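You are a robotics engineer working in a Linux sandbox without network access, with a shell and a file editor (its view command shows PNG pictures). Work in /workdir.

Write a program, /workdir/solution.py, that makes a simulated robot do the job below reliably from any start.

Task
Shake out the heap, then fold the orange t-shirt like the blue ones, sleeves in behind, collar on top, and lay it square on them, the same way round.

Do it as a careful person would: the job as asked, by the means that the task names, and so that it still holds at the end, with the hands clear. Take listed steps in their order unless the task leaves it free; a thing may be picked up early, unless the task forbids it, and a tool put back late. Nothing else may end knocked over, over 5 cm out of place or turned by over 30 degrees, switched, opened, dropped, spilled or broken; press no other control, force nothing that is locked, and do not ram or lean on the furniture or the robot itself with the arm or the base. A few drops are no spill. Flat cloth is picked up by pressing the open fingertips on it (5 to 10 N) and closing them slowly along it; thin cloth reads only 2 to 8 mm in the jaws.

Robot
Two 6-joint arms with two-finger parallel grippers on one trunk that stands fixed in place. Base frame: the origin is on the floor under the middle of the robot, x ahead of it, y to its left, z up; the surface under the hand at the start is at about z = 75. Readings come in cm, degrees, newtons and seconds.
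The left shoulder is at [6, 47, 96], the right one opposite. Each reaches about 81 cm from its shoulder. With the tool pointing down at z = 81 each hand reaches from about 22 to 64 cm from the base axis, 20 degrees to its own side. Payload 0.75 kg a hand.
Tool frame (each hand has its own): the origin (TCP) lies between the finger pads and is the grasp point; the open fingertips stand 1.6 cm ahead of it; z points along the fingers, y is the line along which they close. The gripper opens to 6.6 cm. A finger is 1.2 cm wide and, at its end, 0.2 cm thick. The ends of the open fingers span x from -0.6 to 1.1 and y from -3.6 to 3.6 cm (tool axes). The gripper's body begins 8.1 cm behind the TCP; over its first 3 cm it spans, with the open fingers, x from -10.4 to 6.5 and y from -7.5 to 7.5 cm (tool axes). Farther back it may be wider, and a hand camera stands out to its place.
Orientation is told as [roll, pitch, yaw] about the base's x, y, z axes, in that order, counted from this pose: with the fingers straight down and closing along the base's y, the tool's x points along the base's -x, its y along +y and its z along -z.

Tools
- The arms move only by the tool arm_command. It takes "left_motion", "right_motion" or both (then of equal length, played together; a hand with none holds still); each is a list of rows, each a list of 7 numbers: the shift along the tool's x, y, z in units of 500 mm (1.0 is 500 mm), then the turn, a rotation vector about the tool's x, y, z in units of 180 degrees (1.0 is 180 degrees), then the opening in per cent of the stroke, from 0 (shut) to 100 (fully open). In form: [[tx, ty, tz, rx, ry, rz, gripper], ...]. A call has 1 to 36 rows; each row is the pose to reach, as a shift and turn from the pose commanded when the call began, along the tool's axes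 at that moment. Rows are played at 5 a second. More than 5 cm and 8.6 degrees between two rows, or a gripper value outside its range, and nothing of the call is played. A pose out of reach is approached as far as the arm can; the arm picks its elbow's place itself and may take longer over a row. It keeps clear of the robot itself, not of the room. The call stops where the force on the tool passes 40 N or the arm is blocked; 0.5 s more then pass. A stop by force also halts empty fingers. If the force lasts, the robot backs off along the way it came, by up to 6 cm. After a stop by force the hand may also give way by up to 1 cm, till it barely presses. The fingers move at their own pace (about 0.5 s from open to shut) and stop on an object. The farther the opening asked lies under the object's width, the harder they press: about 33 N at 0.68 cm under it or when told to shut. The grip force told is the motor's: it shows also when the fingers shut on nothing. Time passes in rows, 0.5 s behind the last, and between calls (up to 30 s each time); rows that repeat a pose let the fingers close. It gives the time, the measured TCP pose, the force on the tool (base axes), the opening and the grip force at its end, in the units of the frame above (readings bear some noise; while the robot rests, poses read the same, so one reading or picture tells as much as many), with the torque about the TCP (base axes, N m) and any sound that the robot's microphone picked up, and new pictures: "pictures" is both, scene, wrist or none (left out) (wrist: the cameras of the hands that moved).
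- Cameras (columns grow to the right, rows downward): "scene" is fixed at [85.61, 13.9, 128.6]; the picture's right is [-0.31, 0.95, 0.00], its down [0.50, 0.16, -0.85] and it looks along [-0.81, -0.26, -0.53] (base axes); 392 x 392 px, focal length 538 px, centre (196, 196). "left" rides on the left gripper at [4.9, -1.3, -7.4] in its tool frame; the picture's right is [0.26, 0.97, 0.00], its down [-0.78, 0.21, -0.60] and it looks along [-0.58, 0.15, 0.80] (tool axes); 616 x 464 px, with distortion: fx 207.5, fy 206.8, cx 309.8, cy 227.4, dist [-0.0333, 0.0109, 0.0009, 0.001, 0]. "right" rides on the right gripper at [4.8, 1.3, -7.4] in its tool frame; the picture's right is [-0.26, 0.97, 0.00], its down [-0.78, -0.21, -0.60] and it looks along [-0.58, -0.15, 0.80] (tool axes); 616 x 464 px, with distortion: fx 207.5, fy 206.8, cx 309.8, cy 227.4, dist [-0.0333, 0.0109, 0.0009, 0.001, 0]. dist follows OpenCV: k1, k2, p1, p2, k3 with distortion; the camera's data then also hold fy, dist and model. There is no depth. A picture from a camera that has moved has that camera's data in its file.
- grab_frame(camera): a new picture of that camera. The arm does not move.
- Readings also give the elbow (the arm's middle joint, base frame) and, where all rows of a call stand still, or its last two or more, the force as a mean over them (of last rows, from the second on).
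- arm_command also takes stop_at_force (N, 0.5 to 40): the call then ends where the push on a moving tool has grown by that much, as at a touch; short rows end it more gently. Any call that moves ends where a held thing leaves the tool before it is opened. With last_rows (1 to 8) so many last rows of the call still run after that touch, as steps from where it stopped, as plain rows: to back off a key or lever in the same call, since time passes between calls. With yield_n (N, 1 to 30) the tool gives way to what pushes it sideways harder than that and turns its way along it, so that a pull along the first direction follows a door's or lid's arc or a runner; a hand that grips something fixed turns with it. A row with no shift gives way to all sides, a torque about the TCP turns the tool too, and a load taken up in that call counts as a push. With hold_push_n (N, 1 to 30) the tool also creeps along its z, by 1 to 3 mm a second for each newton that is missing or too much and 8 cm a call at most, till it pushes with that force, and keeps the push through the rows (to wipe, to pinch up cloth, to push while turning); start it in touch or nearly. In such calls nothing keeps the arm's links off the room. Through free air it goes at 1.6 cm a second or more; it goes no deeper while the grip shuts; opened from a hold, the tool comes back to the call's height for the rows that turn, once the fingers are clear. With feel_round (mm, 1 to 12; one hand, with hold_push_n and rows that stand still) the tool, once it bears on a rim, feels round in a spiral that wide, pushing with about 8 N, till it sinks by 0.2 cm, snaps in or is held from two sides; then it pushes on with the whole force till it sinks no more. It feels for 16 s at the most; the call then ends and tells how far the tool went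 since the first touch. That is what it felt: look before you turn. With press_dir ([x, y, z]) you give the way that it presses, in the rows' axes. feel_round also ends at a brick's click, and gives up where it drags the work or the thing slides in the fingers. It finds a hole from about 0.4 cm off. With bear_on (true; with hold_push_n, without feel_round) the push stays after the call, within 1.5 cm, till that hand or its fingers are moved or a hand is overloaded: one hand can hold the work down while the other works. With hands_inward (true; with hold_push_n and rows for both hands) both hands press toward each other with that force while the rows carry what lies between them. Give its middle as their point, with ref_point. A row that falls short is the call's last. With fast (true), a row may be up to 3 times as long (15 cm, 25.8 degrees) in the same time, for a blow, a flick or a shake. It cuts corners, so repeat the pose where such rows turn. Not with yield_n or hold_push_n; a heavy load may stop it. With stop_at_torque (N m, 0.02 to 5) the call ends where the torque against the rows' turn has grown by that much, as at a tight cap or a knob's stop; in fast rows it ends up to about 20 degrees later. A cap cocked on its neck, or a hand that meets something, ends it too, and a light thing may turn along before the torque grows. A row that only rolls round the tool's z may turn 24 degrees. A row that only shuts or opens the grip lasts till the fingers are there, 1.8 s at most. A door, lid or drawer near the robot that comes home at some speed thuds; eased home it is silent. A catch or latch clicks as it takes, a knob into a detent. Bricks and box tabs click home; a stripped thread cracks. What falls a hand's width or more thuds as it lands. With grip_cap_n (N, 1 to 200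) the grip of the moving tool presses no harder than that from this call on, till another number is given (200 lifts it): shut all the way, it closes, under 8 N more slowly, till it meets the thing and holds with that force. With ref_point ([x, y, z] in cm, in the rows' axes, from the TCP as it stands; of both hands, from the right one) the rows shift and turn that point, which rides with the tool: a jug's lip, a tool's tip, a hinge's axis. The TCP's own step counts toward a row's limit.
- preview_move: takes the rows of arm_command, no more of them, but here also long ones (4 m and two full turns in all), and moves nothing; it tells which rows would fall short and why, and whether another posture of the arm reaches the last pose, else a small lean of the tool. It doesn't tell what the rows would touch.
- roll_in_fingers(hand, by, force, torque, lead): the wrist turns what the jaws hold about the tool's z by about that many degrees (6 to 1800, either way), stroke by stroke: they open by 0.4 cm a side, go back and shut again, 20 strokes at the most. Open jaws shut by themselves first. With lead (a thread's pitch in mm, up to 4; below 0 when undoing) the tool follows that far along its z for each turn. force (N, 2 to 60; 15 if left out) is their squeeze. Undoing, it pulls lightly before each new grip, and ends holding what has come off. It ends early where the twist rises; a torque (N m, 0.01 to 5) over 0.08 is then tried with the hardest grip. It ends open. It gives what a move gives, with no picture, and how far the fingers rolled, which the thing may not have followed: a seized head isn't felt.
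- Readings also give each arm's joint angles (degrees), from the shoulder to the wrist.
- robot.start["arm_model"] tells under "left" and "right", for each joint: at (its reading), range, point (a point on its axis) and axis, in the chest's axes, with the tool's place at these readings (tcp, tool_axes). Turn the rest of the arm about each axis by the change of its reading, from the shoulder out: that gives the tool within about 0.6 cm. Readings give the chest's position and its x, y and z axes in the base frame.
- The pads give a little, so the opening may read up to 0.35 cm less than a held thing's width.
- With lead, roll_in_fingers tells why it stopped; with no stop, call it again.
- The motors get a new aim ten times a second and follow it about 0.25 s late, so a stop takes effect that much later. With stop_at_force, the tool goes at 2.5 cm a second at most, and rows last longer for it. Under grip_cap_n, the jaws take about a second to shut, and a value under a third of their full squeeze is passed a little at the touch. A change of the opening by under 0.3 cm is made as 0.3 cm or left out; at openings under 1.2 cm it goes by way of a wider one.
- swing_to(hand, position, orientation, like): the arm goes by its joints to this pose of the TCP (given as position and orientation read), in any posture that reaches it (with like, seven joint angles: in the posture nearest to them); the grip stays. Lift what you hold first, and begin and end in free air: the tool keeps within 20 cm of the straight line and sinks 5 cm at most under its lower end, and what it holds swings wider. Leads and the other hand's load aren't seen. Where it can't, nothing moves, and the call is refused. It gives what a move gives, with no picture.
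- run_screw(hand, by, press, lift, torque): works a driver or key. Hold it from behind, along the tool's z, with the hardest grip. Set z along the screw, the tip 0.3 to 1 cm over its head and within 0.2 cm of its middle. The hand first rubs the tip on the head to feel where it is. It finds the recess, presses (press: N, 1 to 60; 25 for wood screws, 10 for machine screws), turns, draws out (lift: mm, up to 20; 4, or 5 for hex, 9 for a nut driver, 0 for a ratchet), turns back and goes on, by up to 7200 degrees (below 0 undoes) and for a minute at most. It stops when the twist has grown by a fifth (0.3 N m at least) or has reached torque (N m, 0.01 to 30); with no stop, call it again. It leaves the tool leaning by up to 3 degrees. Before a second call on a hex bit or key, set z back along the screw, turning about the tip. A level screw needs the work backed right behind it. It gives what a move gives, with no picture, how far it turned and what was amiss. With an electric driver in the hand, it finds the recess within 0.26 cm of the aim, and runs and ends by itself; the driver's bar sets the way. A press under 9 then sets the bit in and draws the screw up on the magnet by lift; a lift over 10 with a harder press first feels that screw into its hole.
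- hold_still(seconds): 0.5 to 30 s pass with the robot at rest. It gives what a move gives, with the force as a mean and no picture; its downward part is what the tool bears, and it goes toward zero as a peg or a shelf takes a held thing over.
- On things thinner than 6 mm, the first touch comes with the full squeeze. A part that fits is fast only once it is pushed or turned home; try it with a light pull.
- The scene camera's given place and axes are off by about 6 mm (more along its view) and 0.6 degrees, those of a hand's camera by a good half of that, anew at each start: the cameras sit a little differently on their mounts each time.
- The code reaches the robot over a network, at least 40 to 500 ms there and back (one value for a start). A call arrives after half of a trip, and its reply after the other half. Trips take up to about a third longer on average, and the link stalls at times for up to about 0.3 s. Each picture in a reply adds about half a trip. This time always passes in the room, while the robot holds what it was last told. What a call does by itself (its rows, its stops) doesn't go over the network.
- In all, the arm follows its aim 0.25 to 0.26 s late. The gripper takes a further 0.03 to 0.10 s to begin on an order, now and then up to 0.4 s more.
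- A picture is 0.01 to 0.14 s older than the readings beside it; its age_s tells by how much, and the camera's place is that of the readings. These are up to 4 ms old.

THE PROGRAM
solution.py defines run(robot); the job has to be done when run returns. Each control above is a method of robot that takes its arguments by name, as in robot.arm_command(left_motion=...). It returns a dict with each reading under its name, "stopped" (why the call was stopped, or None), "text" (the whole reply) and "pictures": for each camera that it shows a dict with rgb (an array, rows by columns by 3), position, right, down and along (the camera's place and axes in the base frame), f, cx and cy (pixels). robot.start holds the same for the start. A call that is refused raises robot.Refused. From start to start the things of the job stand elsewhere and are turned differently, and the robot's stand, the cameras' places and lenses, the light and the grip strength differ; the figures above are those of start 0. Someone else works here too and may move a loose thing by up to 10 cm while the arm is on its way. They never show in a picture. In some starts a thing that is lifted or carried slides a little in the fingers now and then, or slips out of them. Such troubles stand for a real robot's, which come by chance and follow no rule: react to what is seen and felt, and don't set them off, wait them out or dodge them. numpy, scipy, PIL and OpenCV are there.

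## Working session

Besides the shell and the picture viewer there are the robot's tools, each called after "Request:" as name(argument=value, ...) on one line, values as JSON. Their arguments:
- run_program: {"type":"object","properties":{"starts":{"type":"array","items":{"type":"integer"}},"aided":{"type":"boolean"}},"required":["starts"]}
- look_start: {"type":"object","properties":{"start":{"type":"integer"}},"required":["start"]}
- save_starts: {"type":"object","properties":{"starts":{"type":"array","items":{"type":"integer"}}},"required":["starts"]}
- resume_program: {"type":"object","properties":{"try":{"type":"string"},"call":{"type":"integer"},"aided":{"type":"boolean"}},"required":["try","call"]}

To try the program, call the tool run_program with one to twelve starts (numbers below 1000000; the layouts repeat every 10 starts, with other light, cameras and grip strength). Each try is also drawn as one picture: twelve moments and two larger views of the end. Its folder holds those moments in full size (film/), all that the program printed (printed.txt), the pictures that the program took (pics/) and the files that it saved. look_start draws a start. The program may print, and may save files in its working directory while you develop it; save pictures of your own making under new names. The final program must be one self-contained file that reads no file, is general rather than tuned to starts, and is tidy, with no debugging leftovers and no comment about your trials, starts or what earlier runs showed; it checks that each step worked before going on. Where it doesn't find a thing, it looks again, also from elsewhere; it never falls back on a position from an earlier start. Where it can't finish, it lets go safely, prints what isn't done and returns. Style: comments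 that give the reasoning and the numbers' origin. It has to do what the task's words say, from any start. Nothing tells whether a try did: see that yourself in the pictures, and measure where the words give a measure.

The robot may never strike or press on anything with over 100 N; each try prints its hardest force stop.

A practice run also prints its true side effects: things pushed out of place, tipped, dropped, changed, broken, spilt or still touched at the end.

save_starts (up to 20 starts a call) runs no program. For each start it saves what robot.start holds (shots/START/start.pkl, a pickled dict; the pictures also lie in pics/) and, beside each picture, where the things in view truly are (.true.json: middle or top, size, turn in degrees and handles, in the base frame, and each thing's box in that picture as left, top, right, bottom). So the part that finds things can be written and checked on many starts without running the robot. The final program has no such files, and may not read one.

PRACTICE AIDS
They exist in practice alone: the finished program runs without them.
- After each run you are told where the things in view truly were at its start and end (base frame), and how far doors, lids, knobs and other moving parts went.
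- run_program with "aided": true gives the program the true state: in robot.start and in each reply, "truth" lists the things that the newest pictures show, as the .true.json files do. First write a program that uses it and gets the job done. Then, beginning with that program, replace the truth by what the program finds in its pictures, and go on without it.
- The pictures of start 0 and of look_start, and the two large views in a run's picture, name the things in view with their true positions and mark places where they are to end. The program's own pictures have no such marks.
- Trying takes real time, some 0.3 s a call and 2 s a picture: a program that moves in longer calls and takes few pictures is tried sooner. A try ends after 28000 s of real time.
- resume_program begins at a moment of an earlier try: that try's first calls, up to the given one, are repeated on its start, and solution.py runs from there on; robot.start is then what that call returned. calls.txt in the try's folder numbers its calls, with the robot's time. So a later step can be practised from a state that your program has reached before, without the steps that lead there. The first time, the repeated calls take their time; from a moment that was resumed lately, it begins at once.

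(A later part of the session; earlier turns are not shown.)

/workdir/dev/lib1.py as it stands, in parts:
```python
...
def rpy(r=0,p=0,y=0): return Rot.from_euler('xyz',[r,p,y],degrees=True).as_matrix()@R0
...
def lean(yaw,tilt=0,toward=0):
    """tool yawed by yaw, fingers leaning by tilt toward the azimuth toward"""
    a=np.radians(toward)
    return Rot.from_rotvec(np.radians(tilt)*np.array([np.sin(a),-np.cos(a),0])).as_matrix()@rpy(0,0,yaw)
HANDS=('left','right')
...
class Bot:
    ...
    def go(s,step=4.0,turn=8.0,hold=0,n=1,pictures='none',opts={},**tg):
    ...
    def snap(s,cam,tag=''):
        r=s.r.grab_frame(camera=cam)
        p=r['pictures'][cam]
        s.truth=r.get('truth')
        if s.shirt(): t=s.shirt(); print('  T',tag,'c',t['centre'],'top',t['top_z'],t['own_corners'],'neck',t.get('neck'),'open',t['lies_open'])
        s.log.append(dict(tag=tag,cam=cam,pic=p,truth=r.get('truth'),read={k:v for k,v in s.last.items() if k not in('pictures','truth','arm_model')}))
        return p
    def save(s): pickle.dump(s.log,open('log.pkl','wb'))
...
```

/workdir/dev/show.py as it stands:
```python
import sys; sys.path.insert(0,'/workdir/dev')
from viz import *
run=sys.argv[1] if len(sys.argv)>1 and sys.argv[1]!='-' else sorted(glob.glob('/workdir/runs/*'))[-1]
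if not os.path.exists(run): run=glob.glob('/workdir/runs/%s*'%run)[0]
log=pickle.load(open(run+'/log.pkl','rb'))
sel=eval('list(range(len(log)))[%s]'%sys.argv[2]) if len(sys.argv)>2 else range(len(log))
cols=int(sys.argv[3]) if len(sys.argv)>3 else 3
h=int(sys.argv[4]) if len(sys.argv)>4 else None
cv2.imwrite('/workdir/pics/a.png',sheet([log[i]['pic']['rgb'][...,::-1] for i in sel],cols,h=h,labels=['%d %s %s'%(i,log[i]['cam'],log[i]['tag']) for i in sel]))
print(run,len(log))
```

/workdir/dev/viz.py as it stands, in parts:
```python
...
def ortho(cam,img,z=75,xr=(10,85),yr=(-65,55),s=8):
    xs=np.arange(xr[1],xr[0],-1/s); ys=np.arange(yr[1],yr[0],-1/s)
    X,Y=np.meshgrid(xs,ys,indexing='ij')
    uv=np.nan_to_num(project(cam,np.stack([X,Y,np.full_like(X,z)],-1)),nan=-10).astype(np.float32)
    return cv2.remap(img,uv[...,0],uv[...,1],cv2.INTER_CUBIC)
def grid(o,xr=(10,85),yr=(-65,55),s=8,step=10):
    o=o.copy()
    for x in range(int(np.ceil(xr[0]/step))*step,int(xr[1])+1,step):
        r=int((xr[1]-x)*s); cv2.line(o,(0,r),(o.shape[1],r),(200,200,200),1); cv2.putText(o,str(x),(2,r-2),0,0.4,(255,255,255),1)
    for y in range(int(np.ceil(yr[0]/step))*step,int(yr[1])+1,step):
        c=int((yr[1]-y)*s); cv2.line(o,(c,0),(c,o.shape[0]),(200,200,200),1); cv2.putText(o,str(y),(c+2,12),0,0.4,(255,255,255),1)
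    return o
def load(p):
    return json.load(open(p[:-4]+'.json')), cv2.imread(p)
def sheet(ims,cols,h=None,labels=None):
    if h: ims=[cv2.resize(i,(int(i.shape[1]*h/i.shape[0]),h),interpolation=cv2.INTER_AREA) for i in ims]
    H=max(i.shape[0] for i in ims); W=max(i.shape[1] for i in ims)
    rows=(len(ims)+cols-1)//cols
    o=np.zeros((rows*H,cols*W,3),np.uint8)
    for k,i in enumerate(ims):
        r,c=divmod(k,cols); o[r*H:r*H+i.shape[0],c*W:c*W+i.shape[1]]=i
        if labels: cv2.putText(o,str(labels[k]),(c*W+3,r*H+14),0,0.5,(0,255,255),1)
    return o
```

Request:
resume_program(try="runs/005_start0", call=29, aided=true)

```text
start 0: the program ran to its end; ended at 63 s after 12 calls; force stops 0; side effects: none; picture: runs/006_start0/film.png
truly, at the start (base frame, cm): orange t-shirt middle [41.2, -8.8, 77.1], its own corners (two of the hem, then the upper outer ends) [[38.5, -18.5, 75.2], [42.6, -15.2, 77.1], [52.8, -12.7, 75.3], [34.2, -1.7, 75.1]], the middle of its top edge [50.3, -8.3, 75.8], 27% lying open; screwdriver middle [59.2, 26.3, 75.8], turned -70.0 degrees; test button middle [65.0, 12.0, 77.0], slid to -0.0 (shut 0.0, open 0.3); folded blue t-shirt middle [42.1, -44.4, 78.0], turned -102.0 degrees; battery tester middle [69.0, 12.0, 76.5], turned -90.0 degrees; folded blue t-shirt middle [41.6, -46.0, 76.0], turned -105.0 degrees; charger switch middle [75.0, 29.4, 77.9], slid to 0.0 (shut 0.0, open 1.4); duster middle [59.0, 48.0, 75.3], its own corners [[50.4, 54.5, 75.1], [50.4, 53.9, 75.3], [50.8, 54.0, 75.4], [51.2, 54.3, 75.6]], 27% lying open
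truly, at the end (base frame, cm): orange t-shirt middle [40.5, -4.5, 75.5], its own corners (two of the hem, then the upper outer ends) [[56.8, -12.6, 75.2], [58.4, 7.5, 76.1], [33.6, 9.2, 75.1], [33.8, -15.0, 75.1]], the middle of its top edge [24.9, -4.4, 75.6], 86% lying open; folded blue t-shirt middle [42.1, -44.4, 78.0], turned -102.0 degrees; folded blue t-shirt middle [41.6, -46.0, 76.0], turned -105.0 degrees
truly, parts that move: test button slides from 0 (shut) to 3 (open) mm: -0 at the start, -0 to -0 on the way, -0 at the end; charger switch slides from 0 (shut) to 14 (open) mm: 0 at the start, 0 to 0 on the way, 0 at the end; tester spring slides from 0 (shut) to 3 (open) mm: -0 at the start, -0 to -0 on the way, -0 at the end; green box lid turns from 0 (shut) to 115 (open) degrees: -0 at the start, -0 to -0 on the way, -0 at the end
wide t 49.5 stop None
   l p [38.22, 7.74, 113.05] cmd [ 38.    7.5 113. ] o [-0.5, -44.8, -89.5] cmd [ -0. -45. -90.] F [-1.4, 0.0, -2.9] w 0.21
   r p [37.95, -13.47, 113.03] cmd [ 38.  -13.5 113. ] o [0.6, -45.5, 89.1] cmd [  0. -45.  90.] F [5.5, 4.9, 2.1] w 0.34
  T wide c [38.3, -4.0, 96.8] top 114.8 [[38.0, -11.4, 112.3], [38.1, 9.5, 112.8], [36.9, 11.0, 85.6], [40.0, -16.8, 85.5]] neck [41.5, -3.6, 81.4] open 0.14
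laid t 53.6 stop None
   l p [55.24, 7.12, 79.48] cmd [55.   7.5 78.5] o [0.2, -30.4, -90.1] cmd [ -0. -30. -90.] F [-9.5, 4.9, 1.3] w 0.21
   r p [54.59, -13.32, 79.0] cmd [ 55.  -13.5  78.5] o [-0.1, -30.8, 89.8] cmd [  0. -30.  90.] F [-8.0, -2.9, 0.8] w 0.34
  T laid c [40.3, -4.4, 76.0] top 80.6 [[54.4, -11.3, 77.7], [55.2, 8.7, 79.6], [33.6, 9.2, 75.1], [33.8, -15.0, 75.1]] neck [24.9, -4.4, 75.6] open 0.8
  T flat c [40.5, -4.5, 75.5] top 78.0 [[56.8, -12.6, 75.2], [58.4, 7.5, 76.1], [33.6, 9.2, 75.1], [33.8, -15.0, 75.1]] neck [24.9, -4.4, 75.6] open 0.86
  T flat c [40.5, -4.5, 75.5] top 78.0 [[56.8, -12.6, 75.2], [58.4, 7.5, 76.1], [33.6, 9.2, 75.1], [33.8, -15.0, 75.1]] neck [24.9, -4.4, 75.6] open 0.86
  T flat c [40.5, -4.5, 75.5] top 78.0 [[56.8, -12.6, 75.2], [58.4, 7.5, 76.1], [33.6, 9.2, 75.1], [33.8, -15.0, 75.1]] neck [24.9, -4.4, 75.6] open 0.86
  T flat c [40.5, -4.5, 75.5] top 78.0 [[56.8, -12.6, 75.2], [58.4, 7.5, 76.1], [33.6, 9.2, 75.1], [33.8, -15.0, 75.1]] neck [24.9, -4.4, 75.6] open 0.86
real 37.24097800254822
```

```bash
cd /workdir; python3 dev/show.py - : 3
```

```text
/workdir/runs/006_start0 6
```

View /workdir/pics/a.png

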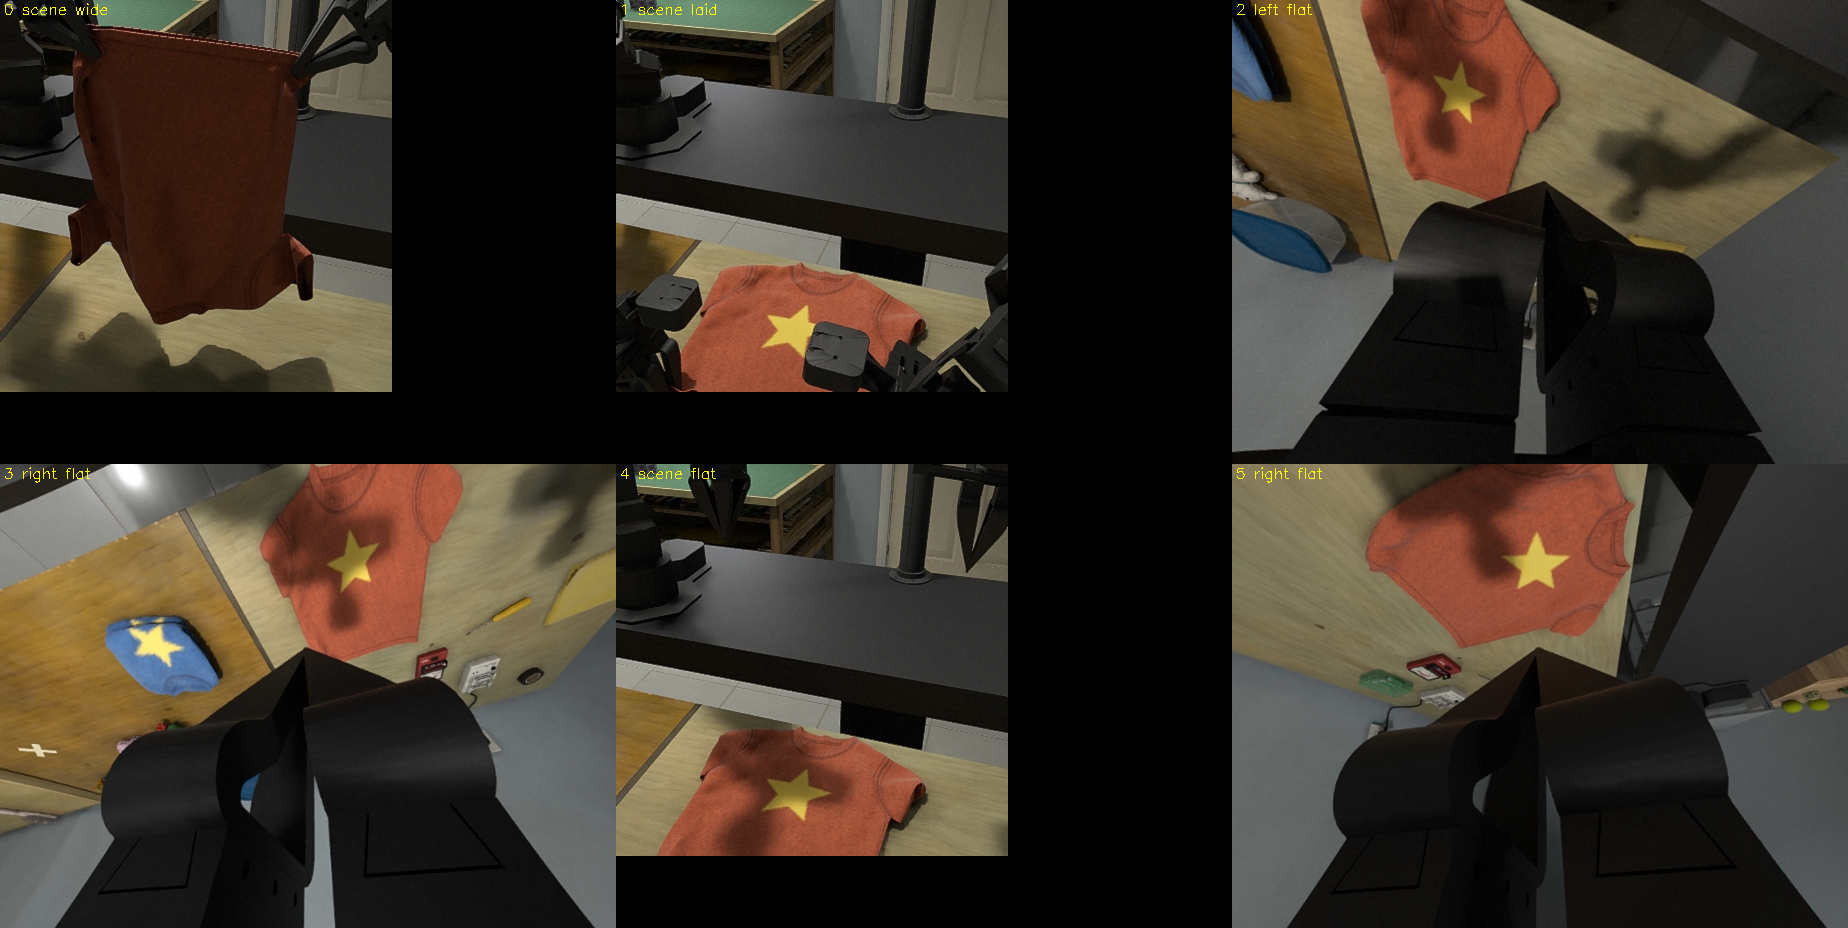

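```bash
cd /workdir && cat > dev/orth.py <<'E'
import sys; sys.path.insert(0,'/workdir/dev')
from viz import *
run=sys.argv[1] if sys.argv[1]!='-' else sorted(glob.glob('/workdir/runs/*'))[-1]
if not os.path.exists(run): run=glob.glob('/workdir/runs/%s*'%run)[0]
log=pickle.load(open(run+'/log.pkl','rb'))
sel=eval(sys.argv[2]); cols=int(sys.argv[3]); s=float(sys.argv[4]) if len(sys.argv)>4 else 10
xr,yr,z=eval(sys.argv[5]) if len(sys.argv)>5 else ((18,66),(-30,26),75.4)
ims=[]
for i in sel:
    l=log[i]; o=grid(ortho(l['pic'],np.ascontiguousarray(l['pic']['rgb'][...,::-1]),z,xr,yr,s),xr,yr,s)
    for t in l['truth'] or []:
        if 'orange' in t['name'] and 'own_corners' in t:
            for p in t['own_corners']+[t['neck']]: cv2.circle(o,(int((yr[1]-p[1])*s),int((xr[1]-p[0])*s)),3,(255,0,0),-1)
    ims.append(o)
cv2.imwrite('/workdir/pics/a.png',sheet(ims,cols,labels=['%d %s %s'%(i,log[i]['cam'],log[i]['tag']) for i in sel]))
E
python3 dev/orth.py - [2,3,4,5] 2 12
```

```text
(no output)
```

View /workdir/pics/a.png

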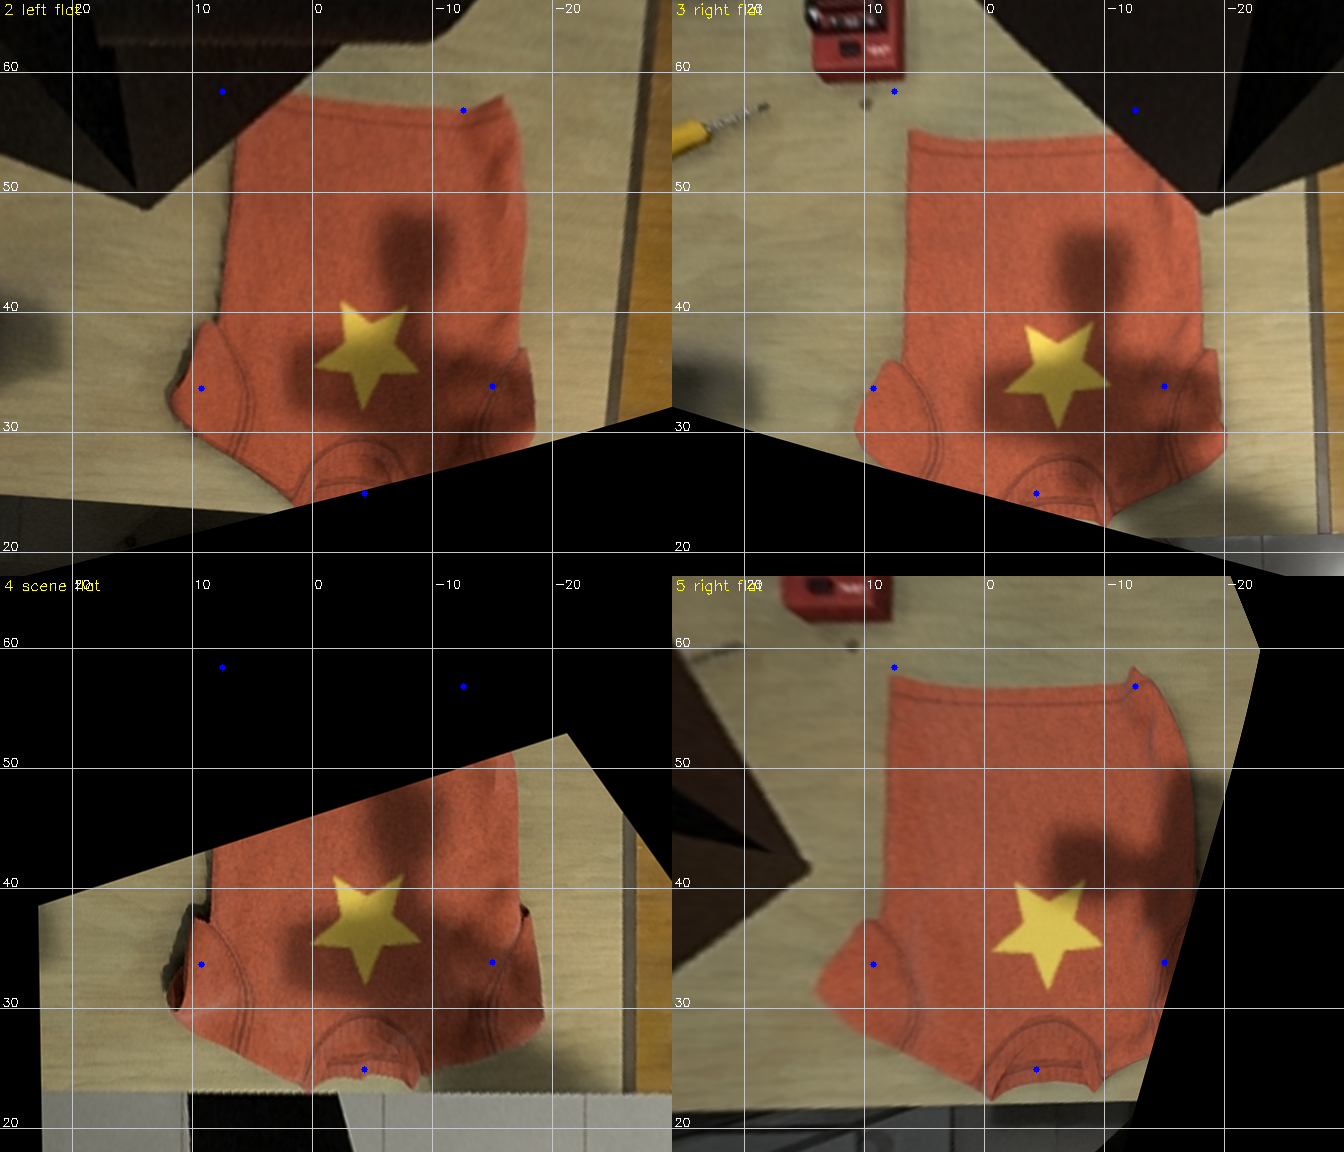

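```bash
cd /workdir && cat > dev/e5.py <<'E'
POSES=[(30,-20,108,0,0,0),(30,-16,108,0,10,30),(40,-15,100,0,0,0),(40,-15,100,45,10,45),(36,-18,100,90,30,90),(45,-20,102,135,10,45),(45,-20,100,185,10,45),
(45,-20,92,90,0,0),(32,-5,95,45,25,45),(30,-10,88,0,10,60),(48,-12,88,0,15,40),(45,-25,100,-45,10,0),(42,-25,102,-90,10,0),(38,-40,100,0,0,0),(30,-25,112,30,15,30),(30,-20,108,0,0,0)]
def run(robot):
    import io,contextlib
    b=Bot(robot); t0=time.time()
    for h in HANDS: b.cmd[h][1]=rpy()
    with contextlib.redirect_stdout(io.StringIO()):
        b.snap('scene')
        for h,sg in (('right',1),('left',-1)):
            o='left' if h=='right' else 'right'
            b.go(**{o:([30,sg*38,105],lean(0),0)})
            for x,y,z,yaw,t,tw in POSES:
                try: b.go(**{h:([x,sg*y,z],lean(sg*yaw,t,sg*tw),0)},hold=2)
                except RuntimeError as e: continue
                b.snap(h,'cal')
    b.save()
    print('real',time.time()-t0,len(b.log))
E
cat dev/lib1.py dev/e5.py > solution.py
```

```text
(no output)
```

Request:
run_program(starts=[0,2,9], aided=true)

```text
start 0: the program ran to its end; ended at 78 s after 67 calls; force stops 0; side effects: none; picture: runs/007_start0/film.png
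truly, at the start (base frame, cm): orange t-shirt middle [41.2, -8.8, 77.1], its own corners (two of the hem, then the upper outer ends) [[38.5, -18.5, 75.2], [42.6, -15.2, 77.1], [52.8, -12.7, 75.3], [34.2, -1.7, 75.1]], the middle of its top edge [50.3, -8.3, 75.8], 27% lying open; screwdriver middle [59.2, 26.3, 75.8], turned -70.0 degrees; test button middle [65.0, 12.0, 77.0], slid to -0.0 (shut 0.0, open 0.3); folded blue t-shirt middle [42.1, -44.4, 78.0], turned -102.0 degrees; battery tester middle [69.0, 12.0, 76.5], turned -90.0 degrees; folded blue t-shirt middle [41.6, -46.0, 76.0], turned -105.0 degrees; charger switch middle [75.0, 29.4, 77.9], slid to 0.0 (shut 0.0, open 1.4); duster middle [59.0, 48.0, 75.3], its own corners [[50.4, 54.5, 75.1], [50.4, 53.9, 75.3], [50.8, 54.0, 75.4], [51.2, 54.3, 75.6]], 27% lying open
truly, at the end (base frame, cm): orange t-shirt middle [41.2, -8.8, 77.1], its own corners (two of the hem, then the upper outer ends) [[38.5, -18.5, 75.2], [42.6, -15.2, 77.1], [52.8, -12.7, 75.3], [34.2, -1.7, 75.1]], the middle of its top edge [50.3, -8.3, 75.8], 27% lying open; folded blue t-shirt middle [42.1, -44.4, 78.0], turned -102.0 degrees; folded blue t-shirt middle [41.6, -46.0, 76.0], turned -105.0 degrees
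truly, parts that move: test button slides from 0 (shut) to 3 (open) mm: -0 at the start, -0 to -0 on the way, -0 at the end; charger switch slides from 0 (shut) to 14 (open) mm: 0 at the start, 0 to 0 on the way, 0 at the end; tester spring slides from 0 (shut) to 3 (open) mm: -0 at the start, -0 to -0 on the way, -0 at the end; green box lid turns from 0 (shut) to 115 (open) degrees: -0 at the start, -0 to -0 on the way, -0 at the end; front charger spring slides from 0 (shut) to 3 (open) mm: -0 at the start, -0 to -0 on the way, -0 at the end
real 67.47917914390564 33

start 2: the program ran to its end; ended at 110 s after 67 calls; force stops 0; side effects: none; picture: runs/007_start2/film.png
truly, at the start (base frame, cm): orange t-shirt middle [39.3, 1.2, 77.1], its own corners (two of the hem, then the upper outer ends) [[36.9, -8.6, 75.2], [40.9, -5.2, 77.1], [51.1, -2.4, 75.3], [32.1, 8.1, 75.1]], the middle of its top edge [48.4, 2.0, 75.8], 27% lying open; folded blue t-shirt middle [42.5, -31.9, 78.0], turned -89.0 degrees; folded blue t-shirt middle [42.2, -32.8, 76.0], turned -91.0 degrees; test button middle [65.0, 22.0, 77.0], slid to -0.0 (shut 0.0, open 0.3); screwdriver middle [59.2, 36.3, 75.8], turned -70.0 degrees
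truly, at the end (base frame, cm): orange t-shirt middle [39.3, 1.2, 77.1], its own corners (two of the hem, then the upper outer ends) [[36.9, -8.6, 75.2], [40.9, -5.2, 77.1], [51.1, -2.4, 75.3], [32.1, 8.1, 75.1]], the middle of its top edge [48.4, 2.0, 75.8], 27% lying open; folded blue t-shirt middle [42.5, -31.9, 78.0], turned -89.0 degrees; folded blue t-shirt middle [42.2, -32.8, 76.0], turned -91.0 degrees
truly, parts that move: test button slides from 0 (shut) to 3 (open) mm: -0 at the start, -0 to -0 on the way, -0 at the end; tester spring slides from 0 (shut) to 3 (open) mm: -0 at the start, -0 to -0 on the way, -0 at the end; charger switch slides from 0 (shut) to 14 (open) mm: 0 at the start, 0 to 0 on the way, 0 at the end; green box lid turns from 0 (shut) to 115 (open) degrees: -0 at the start, -0 to -0 on the way, -0 at the end; tester needle turns from 0 (shut) to 85 (open) degrees: 0 at the start, 0 to 0 on the way, 0 at the end
real 73.46864175796509 33

start 9: the program ran to its end; ended at 94 s after 67 calls; force stops 0; side effects: none; picture: runs/007_start9/film.png
truly, at the start (base frame, cm): orange t-shirt middle [36.6, -18.4, 77.1], its own corners (two of the hem, then the upper outer ends) [[29.4, -25.4, 75.2], [34.6, -24.7, 77.1], [44.7, -27.7, 75.3], [34.2, -8.8, 75.1]], the middle of its top edge [44.7, -22.6, 75.8], 27% lying open; folded blue t-shirt middle [32.3, -52.3, 78.0], turned -81.0 degrees; folded blue t-shirt middle [32.3, -52.7, 76.0], turned -84.0 degrees; test button middle [55.0, 2.0, 77.0], slid to -0.0 (shut 0.0, open 0.3); screwdriver middle [49.2, 16.3, 75.8], turned -70.0 degrees; battery tester middle [59.0, 2.0, 76.5], turned -90.0 degrees
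truly, at the end (base frame, cm): orange t-shirt middle [36.6, -18.4, 77.1], its own corners (two of the hem, then the upper outer ends) [[29.4, -25.4, 75.2], [34.6, -24.7, 77.1], [44.7, -27.7, 75.3], [34.2, -8.8, 75.1]], the middle of its top edge [44.7, -22.6, 75.8], 27% lying open; folded blue t-shirt middle [32.3, -52.3, 78.0], turned -81.0 degrees; folded blue t-shirt middle [32.3, -52.7, 76.0], turned -84.0 degrees; screwdriver middle [49.2, 16.3, 75.8], turned -70.0 degrees; duster middle [49.0, 38.0, 75.3], its own corners [[40.4, 44.5, 75.1], [40.4, 43.9, 75.3], [40.8, 44.0, 75.4], [41.2, 44.4, 75.6]], 27% lying open; test button middle [55.0, 2.0, 77.0], slid to -0.0 (shut 0.0, open 0.3)
truly, parts that move: test button slides from 0 (shut) to 3 (open) mm: -0 at the start, -0 to -0 on the way, -0 at the end; green box lid turns from 0 (shut) to 115 (open) degrees: -0 at the start, -0 to -0 on the way, -0 at the end; tester spring slides from 0 (shut) to 3 (open) mm: -0 at the start, -0 to -0 on the way, -0 at the end; charger switch slides from 0 (shut) to 14 (open) mm: 0 at the start, 0 to 0 on the way, 0 at the end; front charger spring slides from 0 (shut) to 3 (open) mm: -0 at the start, -0 to -0 on the way, -0 at the end; back charger spring slides from 0 (shut) to 3 (open) mm: -0 at the start, -0 to -0 on the way, -0 at the end; tester needle turns from 0 (shut) to 85 (open) degrees: 0 at the start, 0 to 0 on the way, 0 at the end
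real 69.06768274307251 33
```

```bash
cd /workdir; ls runs; python3 dev/orth.py 009 "range(0,20)" 5 3.2 "((10,90),(-70,45),75)"
```

```text
002_start1
003_start0
004_start0
005_start0
006_start0
007_start0
007_start2
007_start9Traceback (most recent call last):
  File "/workdir/dev/orth.py", line 4, in <module>
    if not os.path.exists(run): run=glob.glob('/workdir/runs/%s*'%run)[0]
                                    ~~~~~~~~~~~~~~~~~~~~~~~~~~~~~~~~~~^^^
IndexError: list index out of range
```

View /workdir/pics/a.png

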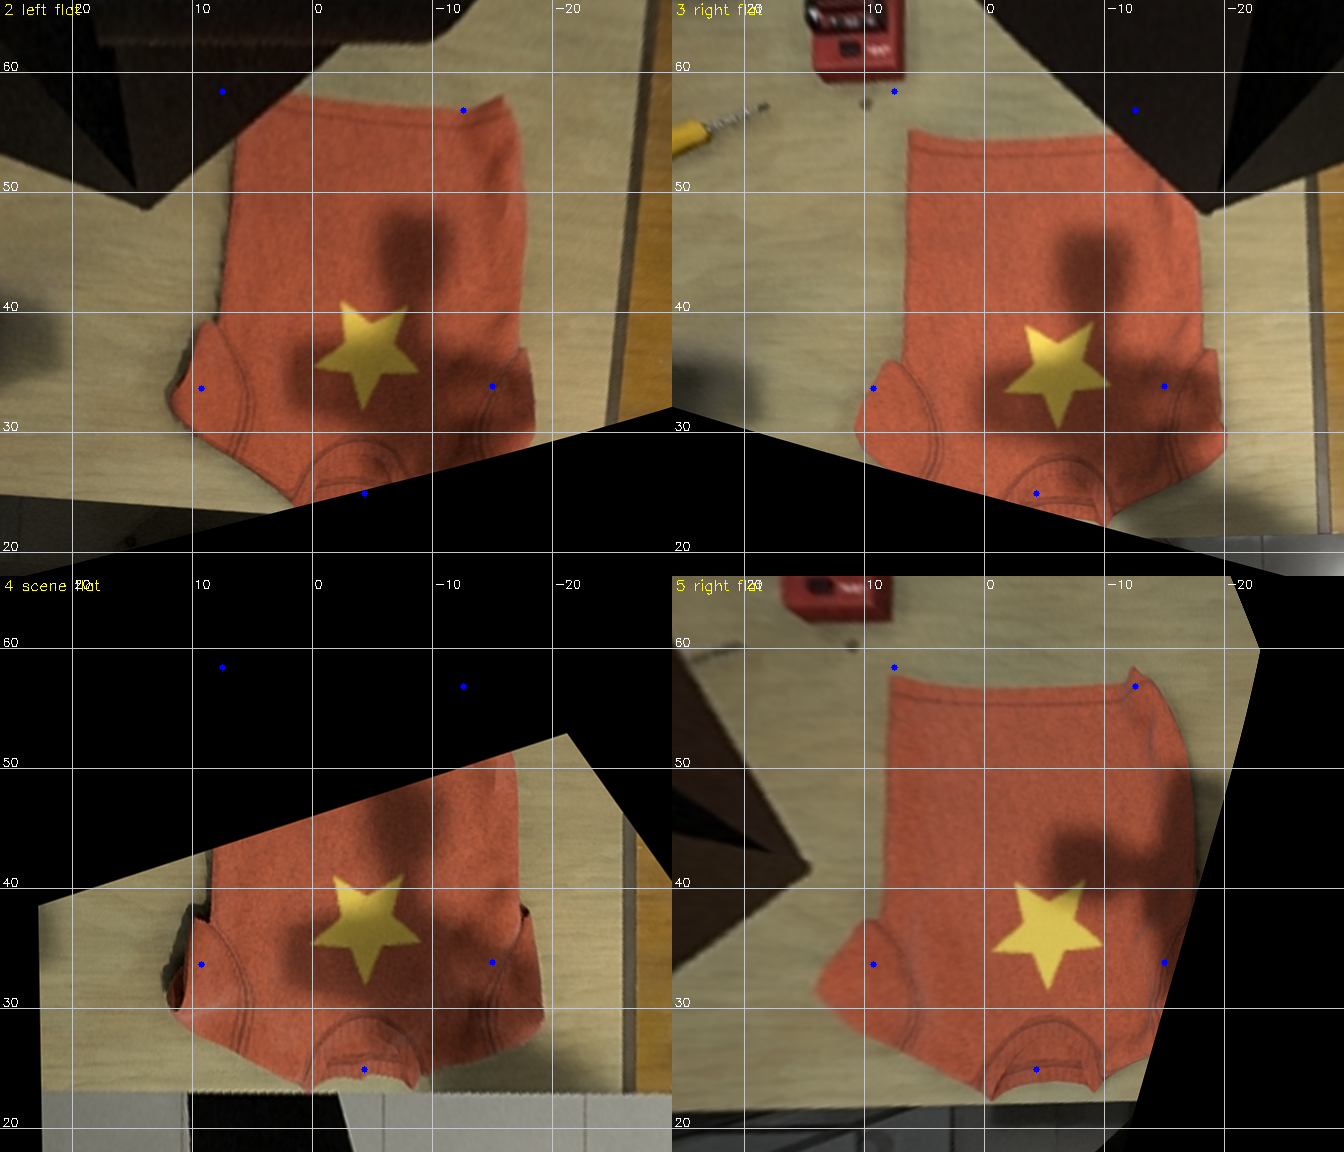

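```bash
cd /workdir && python3 dev/orth.py 007_start9 "range(0,20)" 5 3.2 "((10,90),(-70,45),75)"
```

```text
(no output)
```

View /workdir/pics/a.png

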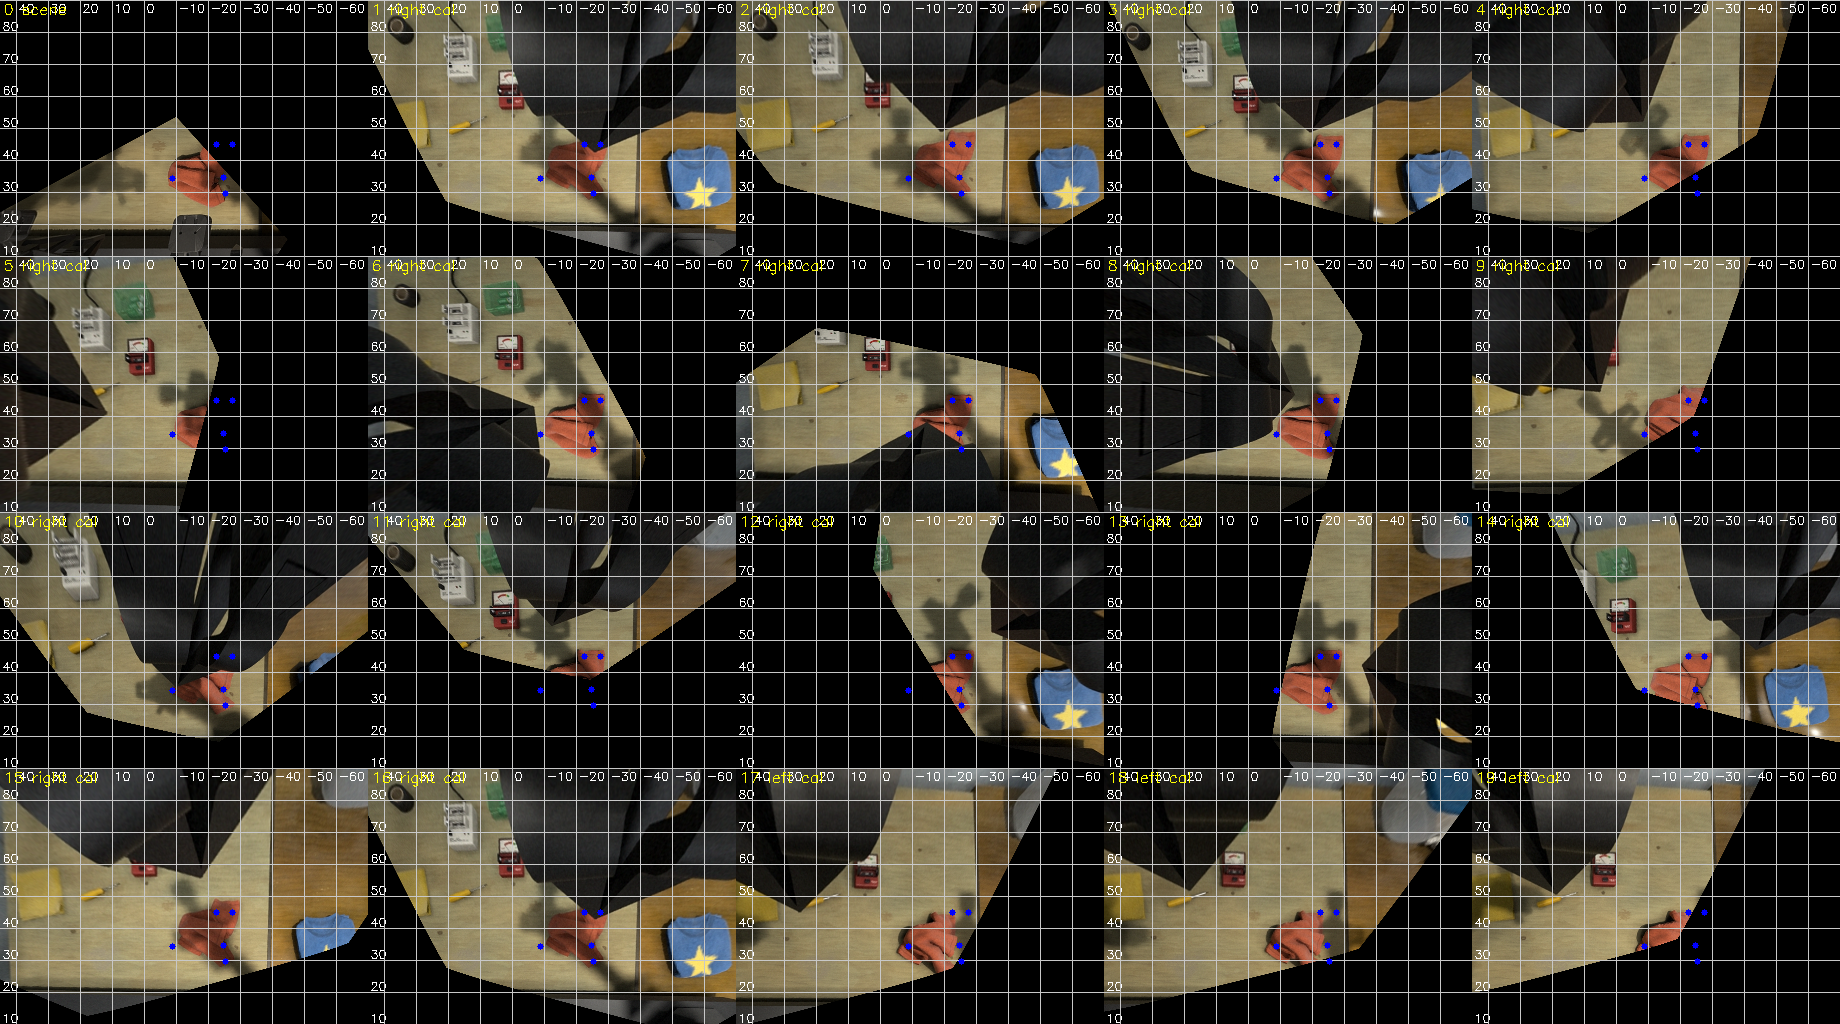

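```bash
cd /workdir && cat > dev/ba.py <<'E'
import sys; sys.path.insert(0,'/workdir/dev')
from viz import *
exec(open('/workdir/dev/lib1.py').read())
from scipy.optimize import least_squares
from scipy.sparse import lil_matrix
S=6; XR=(15,90); YR=(-70,55)
def feats(l):
    p=l['pic']; rgb=p['rgb']
    g=cv2.cvtColor(rgb,cv2.COLOR_RGB2GRAY).astype(np.float32)
    ok=np.full(g.shape,255,np.uint8)
    if l['cam']!='scene':
        poly=np.array([[305,170],[200,205],[100,235],[90,370],[30,464],[600,464],[520,330],[505,240],[420,195]])
        if l['cam']=='left': poly[:,0]=616-poly[:,0]
        poly=np.array([[310,172],[200,190],[110,230],[90,370],[30,464],[590,464],[530,370],[510,230],[420,190]])
        cv2.fillPoly(ok,[poly],0)
    o=ortho(p,np.log(g+8),75,XR,YR,S); m=ortho(p,ok,75,XR,YR,S)>250
    xs=np.arange(XR[1],XR[0],-1/S); ys=np.arange(YR[1],YR[0],-1/S); X,Y=np.meshgrid(xs,ys,indexing='ij')
    c=p['position']; h=c[2]-75
    m&=np.hypot(X-c[0],Y-c[1])<1.5*h
    mf=m.astype(np.float32)
    lo=cv2.GaussianBlur(o*mf,(0,0),8)/np.maximum(cv2.GaussianBlur(mf,(0,0),8),1e-3)
    d=(o-lo)*mf
    sd=np.sqrt(cv2.GaussianBlur(d*d,(0,0),12))+0.015
    im=np.clip(128+45*d/sd,0,255).astype(np.uint8)
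    sift=cv2.SIFT_create(contrastThreshold=0.02,edgeThreshold=15)
    kp=sift.detect(im,cv2.erode(m.astype(np.uint8),np.ones((9,9))))
    kp=[k for k in {(round(k.pt[0],1),round(k.pt[1],1)):k for k in kp}.values() if k.size>2.5]
    for k in kp: k.angle=0
    kp,de=sift.compute(im,kp)
    xy=np.array([[XR[1]-k.pt[1]/S,YR[1]-k.pt[0]/S] for k in kp])
    return xy,de,im
def match(a,b):
    d=np.linalg.norm(a[0][:,None]-b[0][None],axis=2)
    D=np.sqrt(np.maximum((a[1]**2).sum(1)[:,None]+(b[1]**2).sum(1)[None]-2*a[1]@b[1].T,0)); D[d>10]=1e4
    o=np.argsort(D,1)[:,:2]; i=np.arange(len(D))
    ok=(D[i,o[:,0]]<0.8*D[i,o[:,1]])&(D[i,o[:,0]]<330)&(D.argmin(0)[o[:,0]]==i)
    pa,pb=a[0][ok],b[0][o[ok,0]]
    if len(pa)<10: return None
    H,inl=cv2.findHomography(pa,pb,cv2.RANSAC,0.25)
    if H is None or inl.sum()<12: return None
    inl=inl.ravel()>0
    return pa[inl],pb[inl]
if __name__=='__main__':
  for run in sys.argv[1:]:
    log=pickle.load(open('/workdir/runs/%s/log.pkl'%run,'rb'))
    F=[feats(l) for l in log]
    cv2.imwrite('/workdir/pics/a.png',sheet([F[i][2] for i in (1,3,6,17)],2))
    M={}
    for i in range(len(F)):
        row=''
        for j in range(i):
            m=match(F[i],F[j])
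            if m: M[i,j]=m
            row+='%4d'%(len(m[0]) if m else 0)
        print('%2d %5d'%(i,len(F[i][0])),row)
    pickle.dump(M,open('/workdir/dev/M_%s.pkl'%run,'wb'))
E
time python3 dev/ba.py 007_start0 >/dev/null; python3 dev/ba.py 007_start9 > /dev/null;  python3 dev/ba.py 007_start2
```

```text
Traceback (most recent call last):
  File "/workdir/dev/ba.py", line 47, in <module>
    cv2.imwrite('/workdir/pics/a.png',sheet([F[i][2] for i in (1,3,6,17)],2))
                                      ~~~~~^^^^^^^^^^^^^^^^^^^^^^^^^^^^^^^^^
  File "/workdir/dev/viz.py", line 32, in sheet
    r,c=divmod(k,cols); o[r*H:r*H+i.shape[0],c*W:c*W+i.shape[1]]=i
                        ~^^^^^^^^^^^^^^^^^^^^^^^^^^^^^^^^^^^^^^^
ValueError: could not broadcast input array from shape (450,750) into shape (450,750,3)

real	0m4.818s
user	0m5.534s
sys	0m0.357s
Traceback (most recent call last):
  File "/workdir/dev/ba.py", line 47, in <module>
    cv2.imwrite('/workdir/pics/a.png',sheet([F[i][2] for i in (1,3,6,17)],2))
                                      ~~~~~^^^^^^^^^^^^^^^^^^^^^^^^^^^^^^^^^
  File "/workdir/dev/viz.py", line 32, in sheet
    r,c=divmod(k,cols); o[r*H:r*H+i.shape[0],c*W:c*W+i.shape[1]]=i
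                        ~^^^^^^^^^^^^^^^^^^^^^^^^^^^^^^^^^^^^^^^
ValueError: could not broadcast input array from shape (450,750) into shape (450,750,3)
Traceback (most recent call last):
  File "/workdir/dev/ba.py", line 47, in <module>
    cv2.imwrite('/workdir/pics/a.png',sheet([F[i][2] for i in (1,3,6,17)],2))
                                      ~~~~~^^^^^^^^^^^^^^^^^^^^^^^^^^^^^^^^^
  File "/workdir/dev/viz.py", line 32, in sheet
    r,c=divmod(k,cols); o[r*H:r*H+i.shape[0],c*W:c*W+i.shape[1]]=i
                        ~^^^^^^^^^^^^^^^^^^^^^^^^^^^^^^^^^^^^^^^
ValueError: could not broadcast input array from shape (450,750) into shape (450,750,3)
```

View /workdir/pics/a.png

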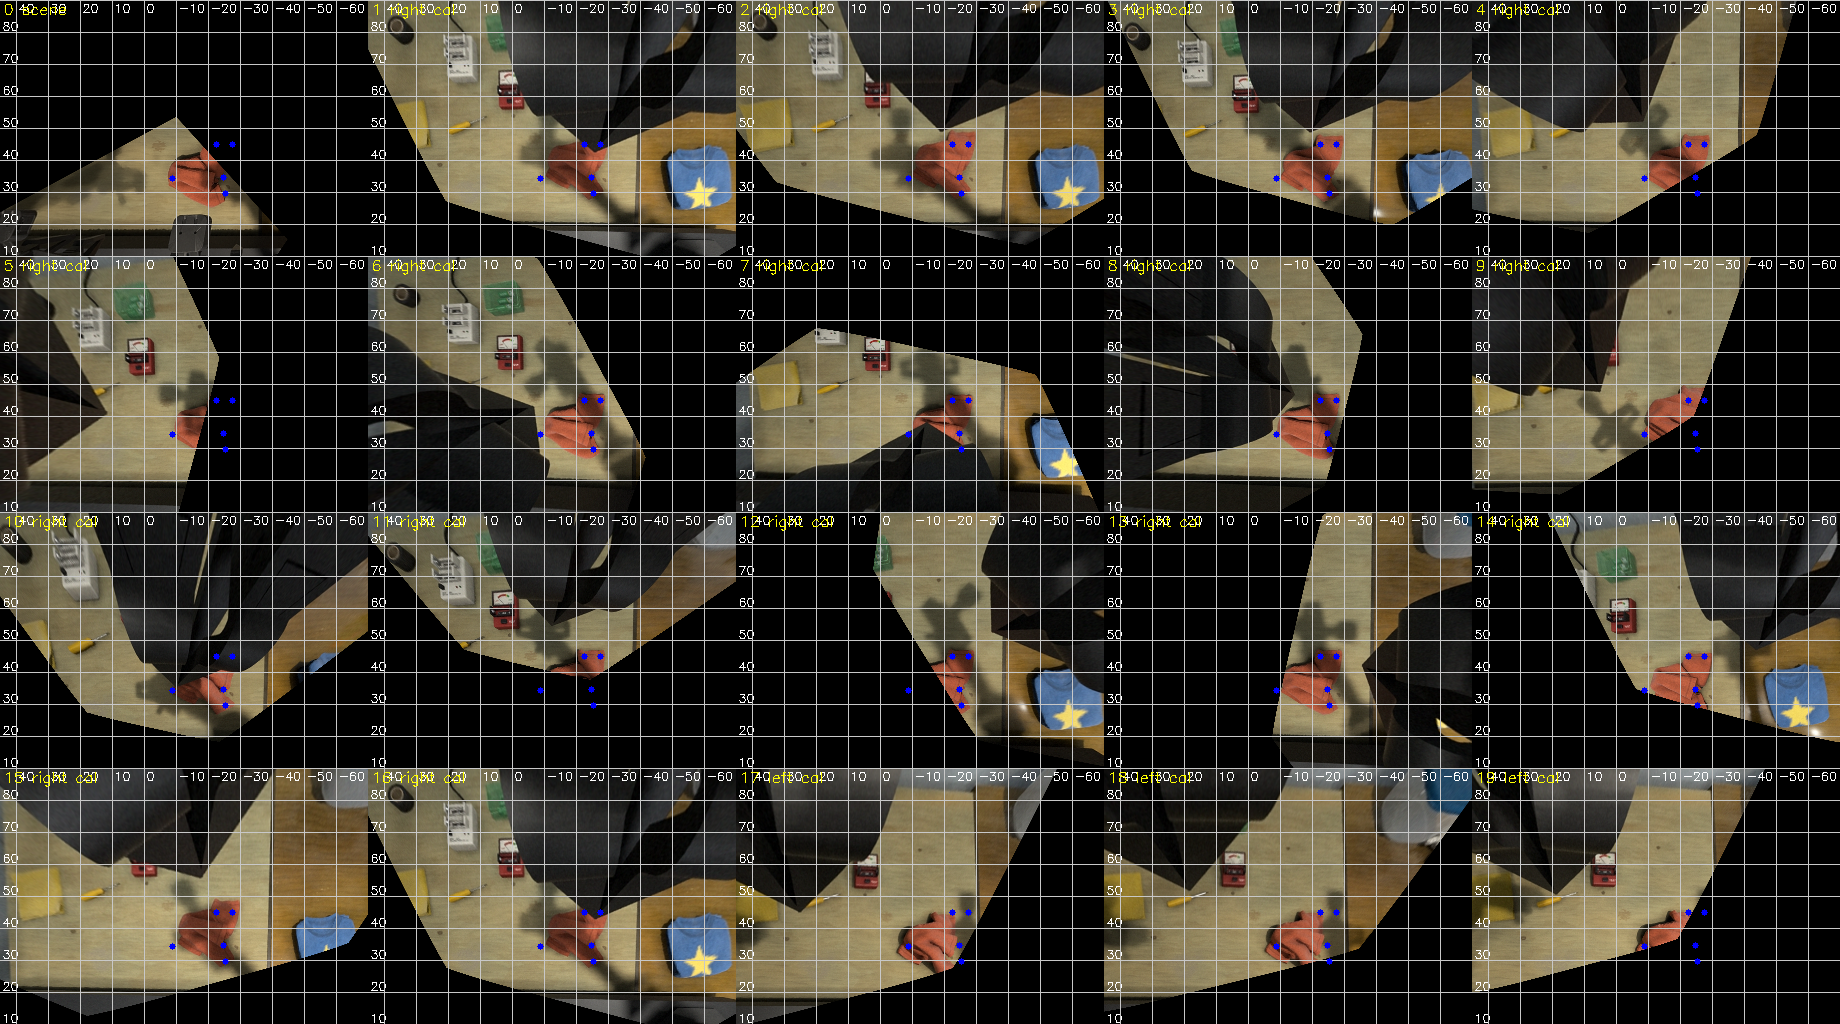

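```bash
cd /workdir && sed -i "s/^    if h: ims=/    ims=[cv2.cvtColor(i,cv2.COLOR_GRAY2BGR) if i.ndim==2 else i for i in ims]\n    if h: ims=/" dev/viz.py && time python3 dev/ba.py 007_start0 >/dev/null; python3 dev/ba.py 007_start9 > /dev/null;  python3 dev/ba.py 007_start2
```

```text
 0   366 
 1   808    0
 2   925    0  78
 3   619    0  21  32
 4   557    0  15  25  32
 5   431    0  12   0  13  19
 6   543    0   0   0   0   0  28
 7   659    0  25  28  34  15  16  23
 8   293    0   0   0   0   0   0  18   0
 9   305    0  16  23   0   0   0   0   0   0
10   202    0  14  15   0   0   0   0   0   0   0
11   169    0   0   0  16   0  12   0  18   0   0   0
12   431    0   0   0   0   0  18  28  12   0   0   0   0
13   536    0   0   0   0   0   0   0   0  28   0   0   0  12
14   479    0   0  18  13   0  26  14  19   0  13   0  16   0   0
15  1137    0  36  33  20  26  13   0  16   0  16   0   0   0   0  21
16   792    0 161  96  29  17  16   0  32   0  13   0   0   0   0   0  53
17   576    0   0   0   0  12   0   0   0   0   0   0   0   0   0   0   0   0
18   692    0   0   0  13   0   0   0   0   0  12   0   0   0   0   0   0   0  80
19   435    0   0   0   0   0   0   0   0   0   0   0   0   0   0   0   0  14  38  31
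20   430    0   0   0   0   0   0   0   0   0   0   0   0   0   0   0   0   0  23  20  21
21   390    0   0   0   0   0   0   0  14   0   0   0   0   0   0   0   0   0  13   0  15  31
22   444    0   0  14   0   0   0  26   0   0   0   0  13  18   0   0   0  12   0   0  16   0  20
23   481    0   0   0   0   0  14   0  21   0   0   0   0  12   0  13   0   0  22  19  31   0  13  20
24   187    0   0   0   0   0   0   0   0   0   0   0   0   0   0   0   0   0   0   0   0   0   0  14   0
25   258    0   0   0   0   0   0   0   0   0   0   0   0   0   0   0   0   0  16  18   0  23  13   0   0   0
26   126    0   0   0   0   0   0   0   0   0   0   0   0   0   0   0   0   0   0  16   0   0   0   0   0   0  12
27   123    0   0   0   0   0  12   0   0   0   0   0   0   0   0   0   0   0   0   0  13   0   0   0  13   0   0   0
28   432    0   0   0   0   0   0  14  12   0   0   0   0   0   0   0   0  16   0   0   0   0   0  37   0  17   0   0   0
29   409    0   0  13   0   0   0   0   0   0   0   0   0   0   0   0   0   0   0   0   0  19   0  19   0  19   0   0   0  27
30   332    0   0  15  15   0  13   0  22   0   0   0   0   0   0   0   0  15   0   0  13   0  19  31  22   0   0   0   0  19  15
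31   823    0  16  14  15  13   0   0   0   0   0   0   0   0   0   0  15  13  37  62  24  41  21  14   0   0  16   0   0  14  13  17
32   525    0   0   0   0   0   0   0   0  13   0   0   0   0   0   0   0   0 123  77  32  26  15   0  25   0  16   0   0   0  12   0  39
real	0m9.209s
user	0m14.518s
sys	0m0.443s
```

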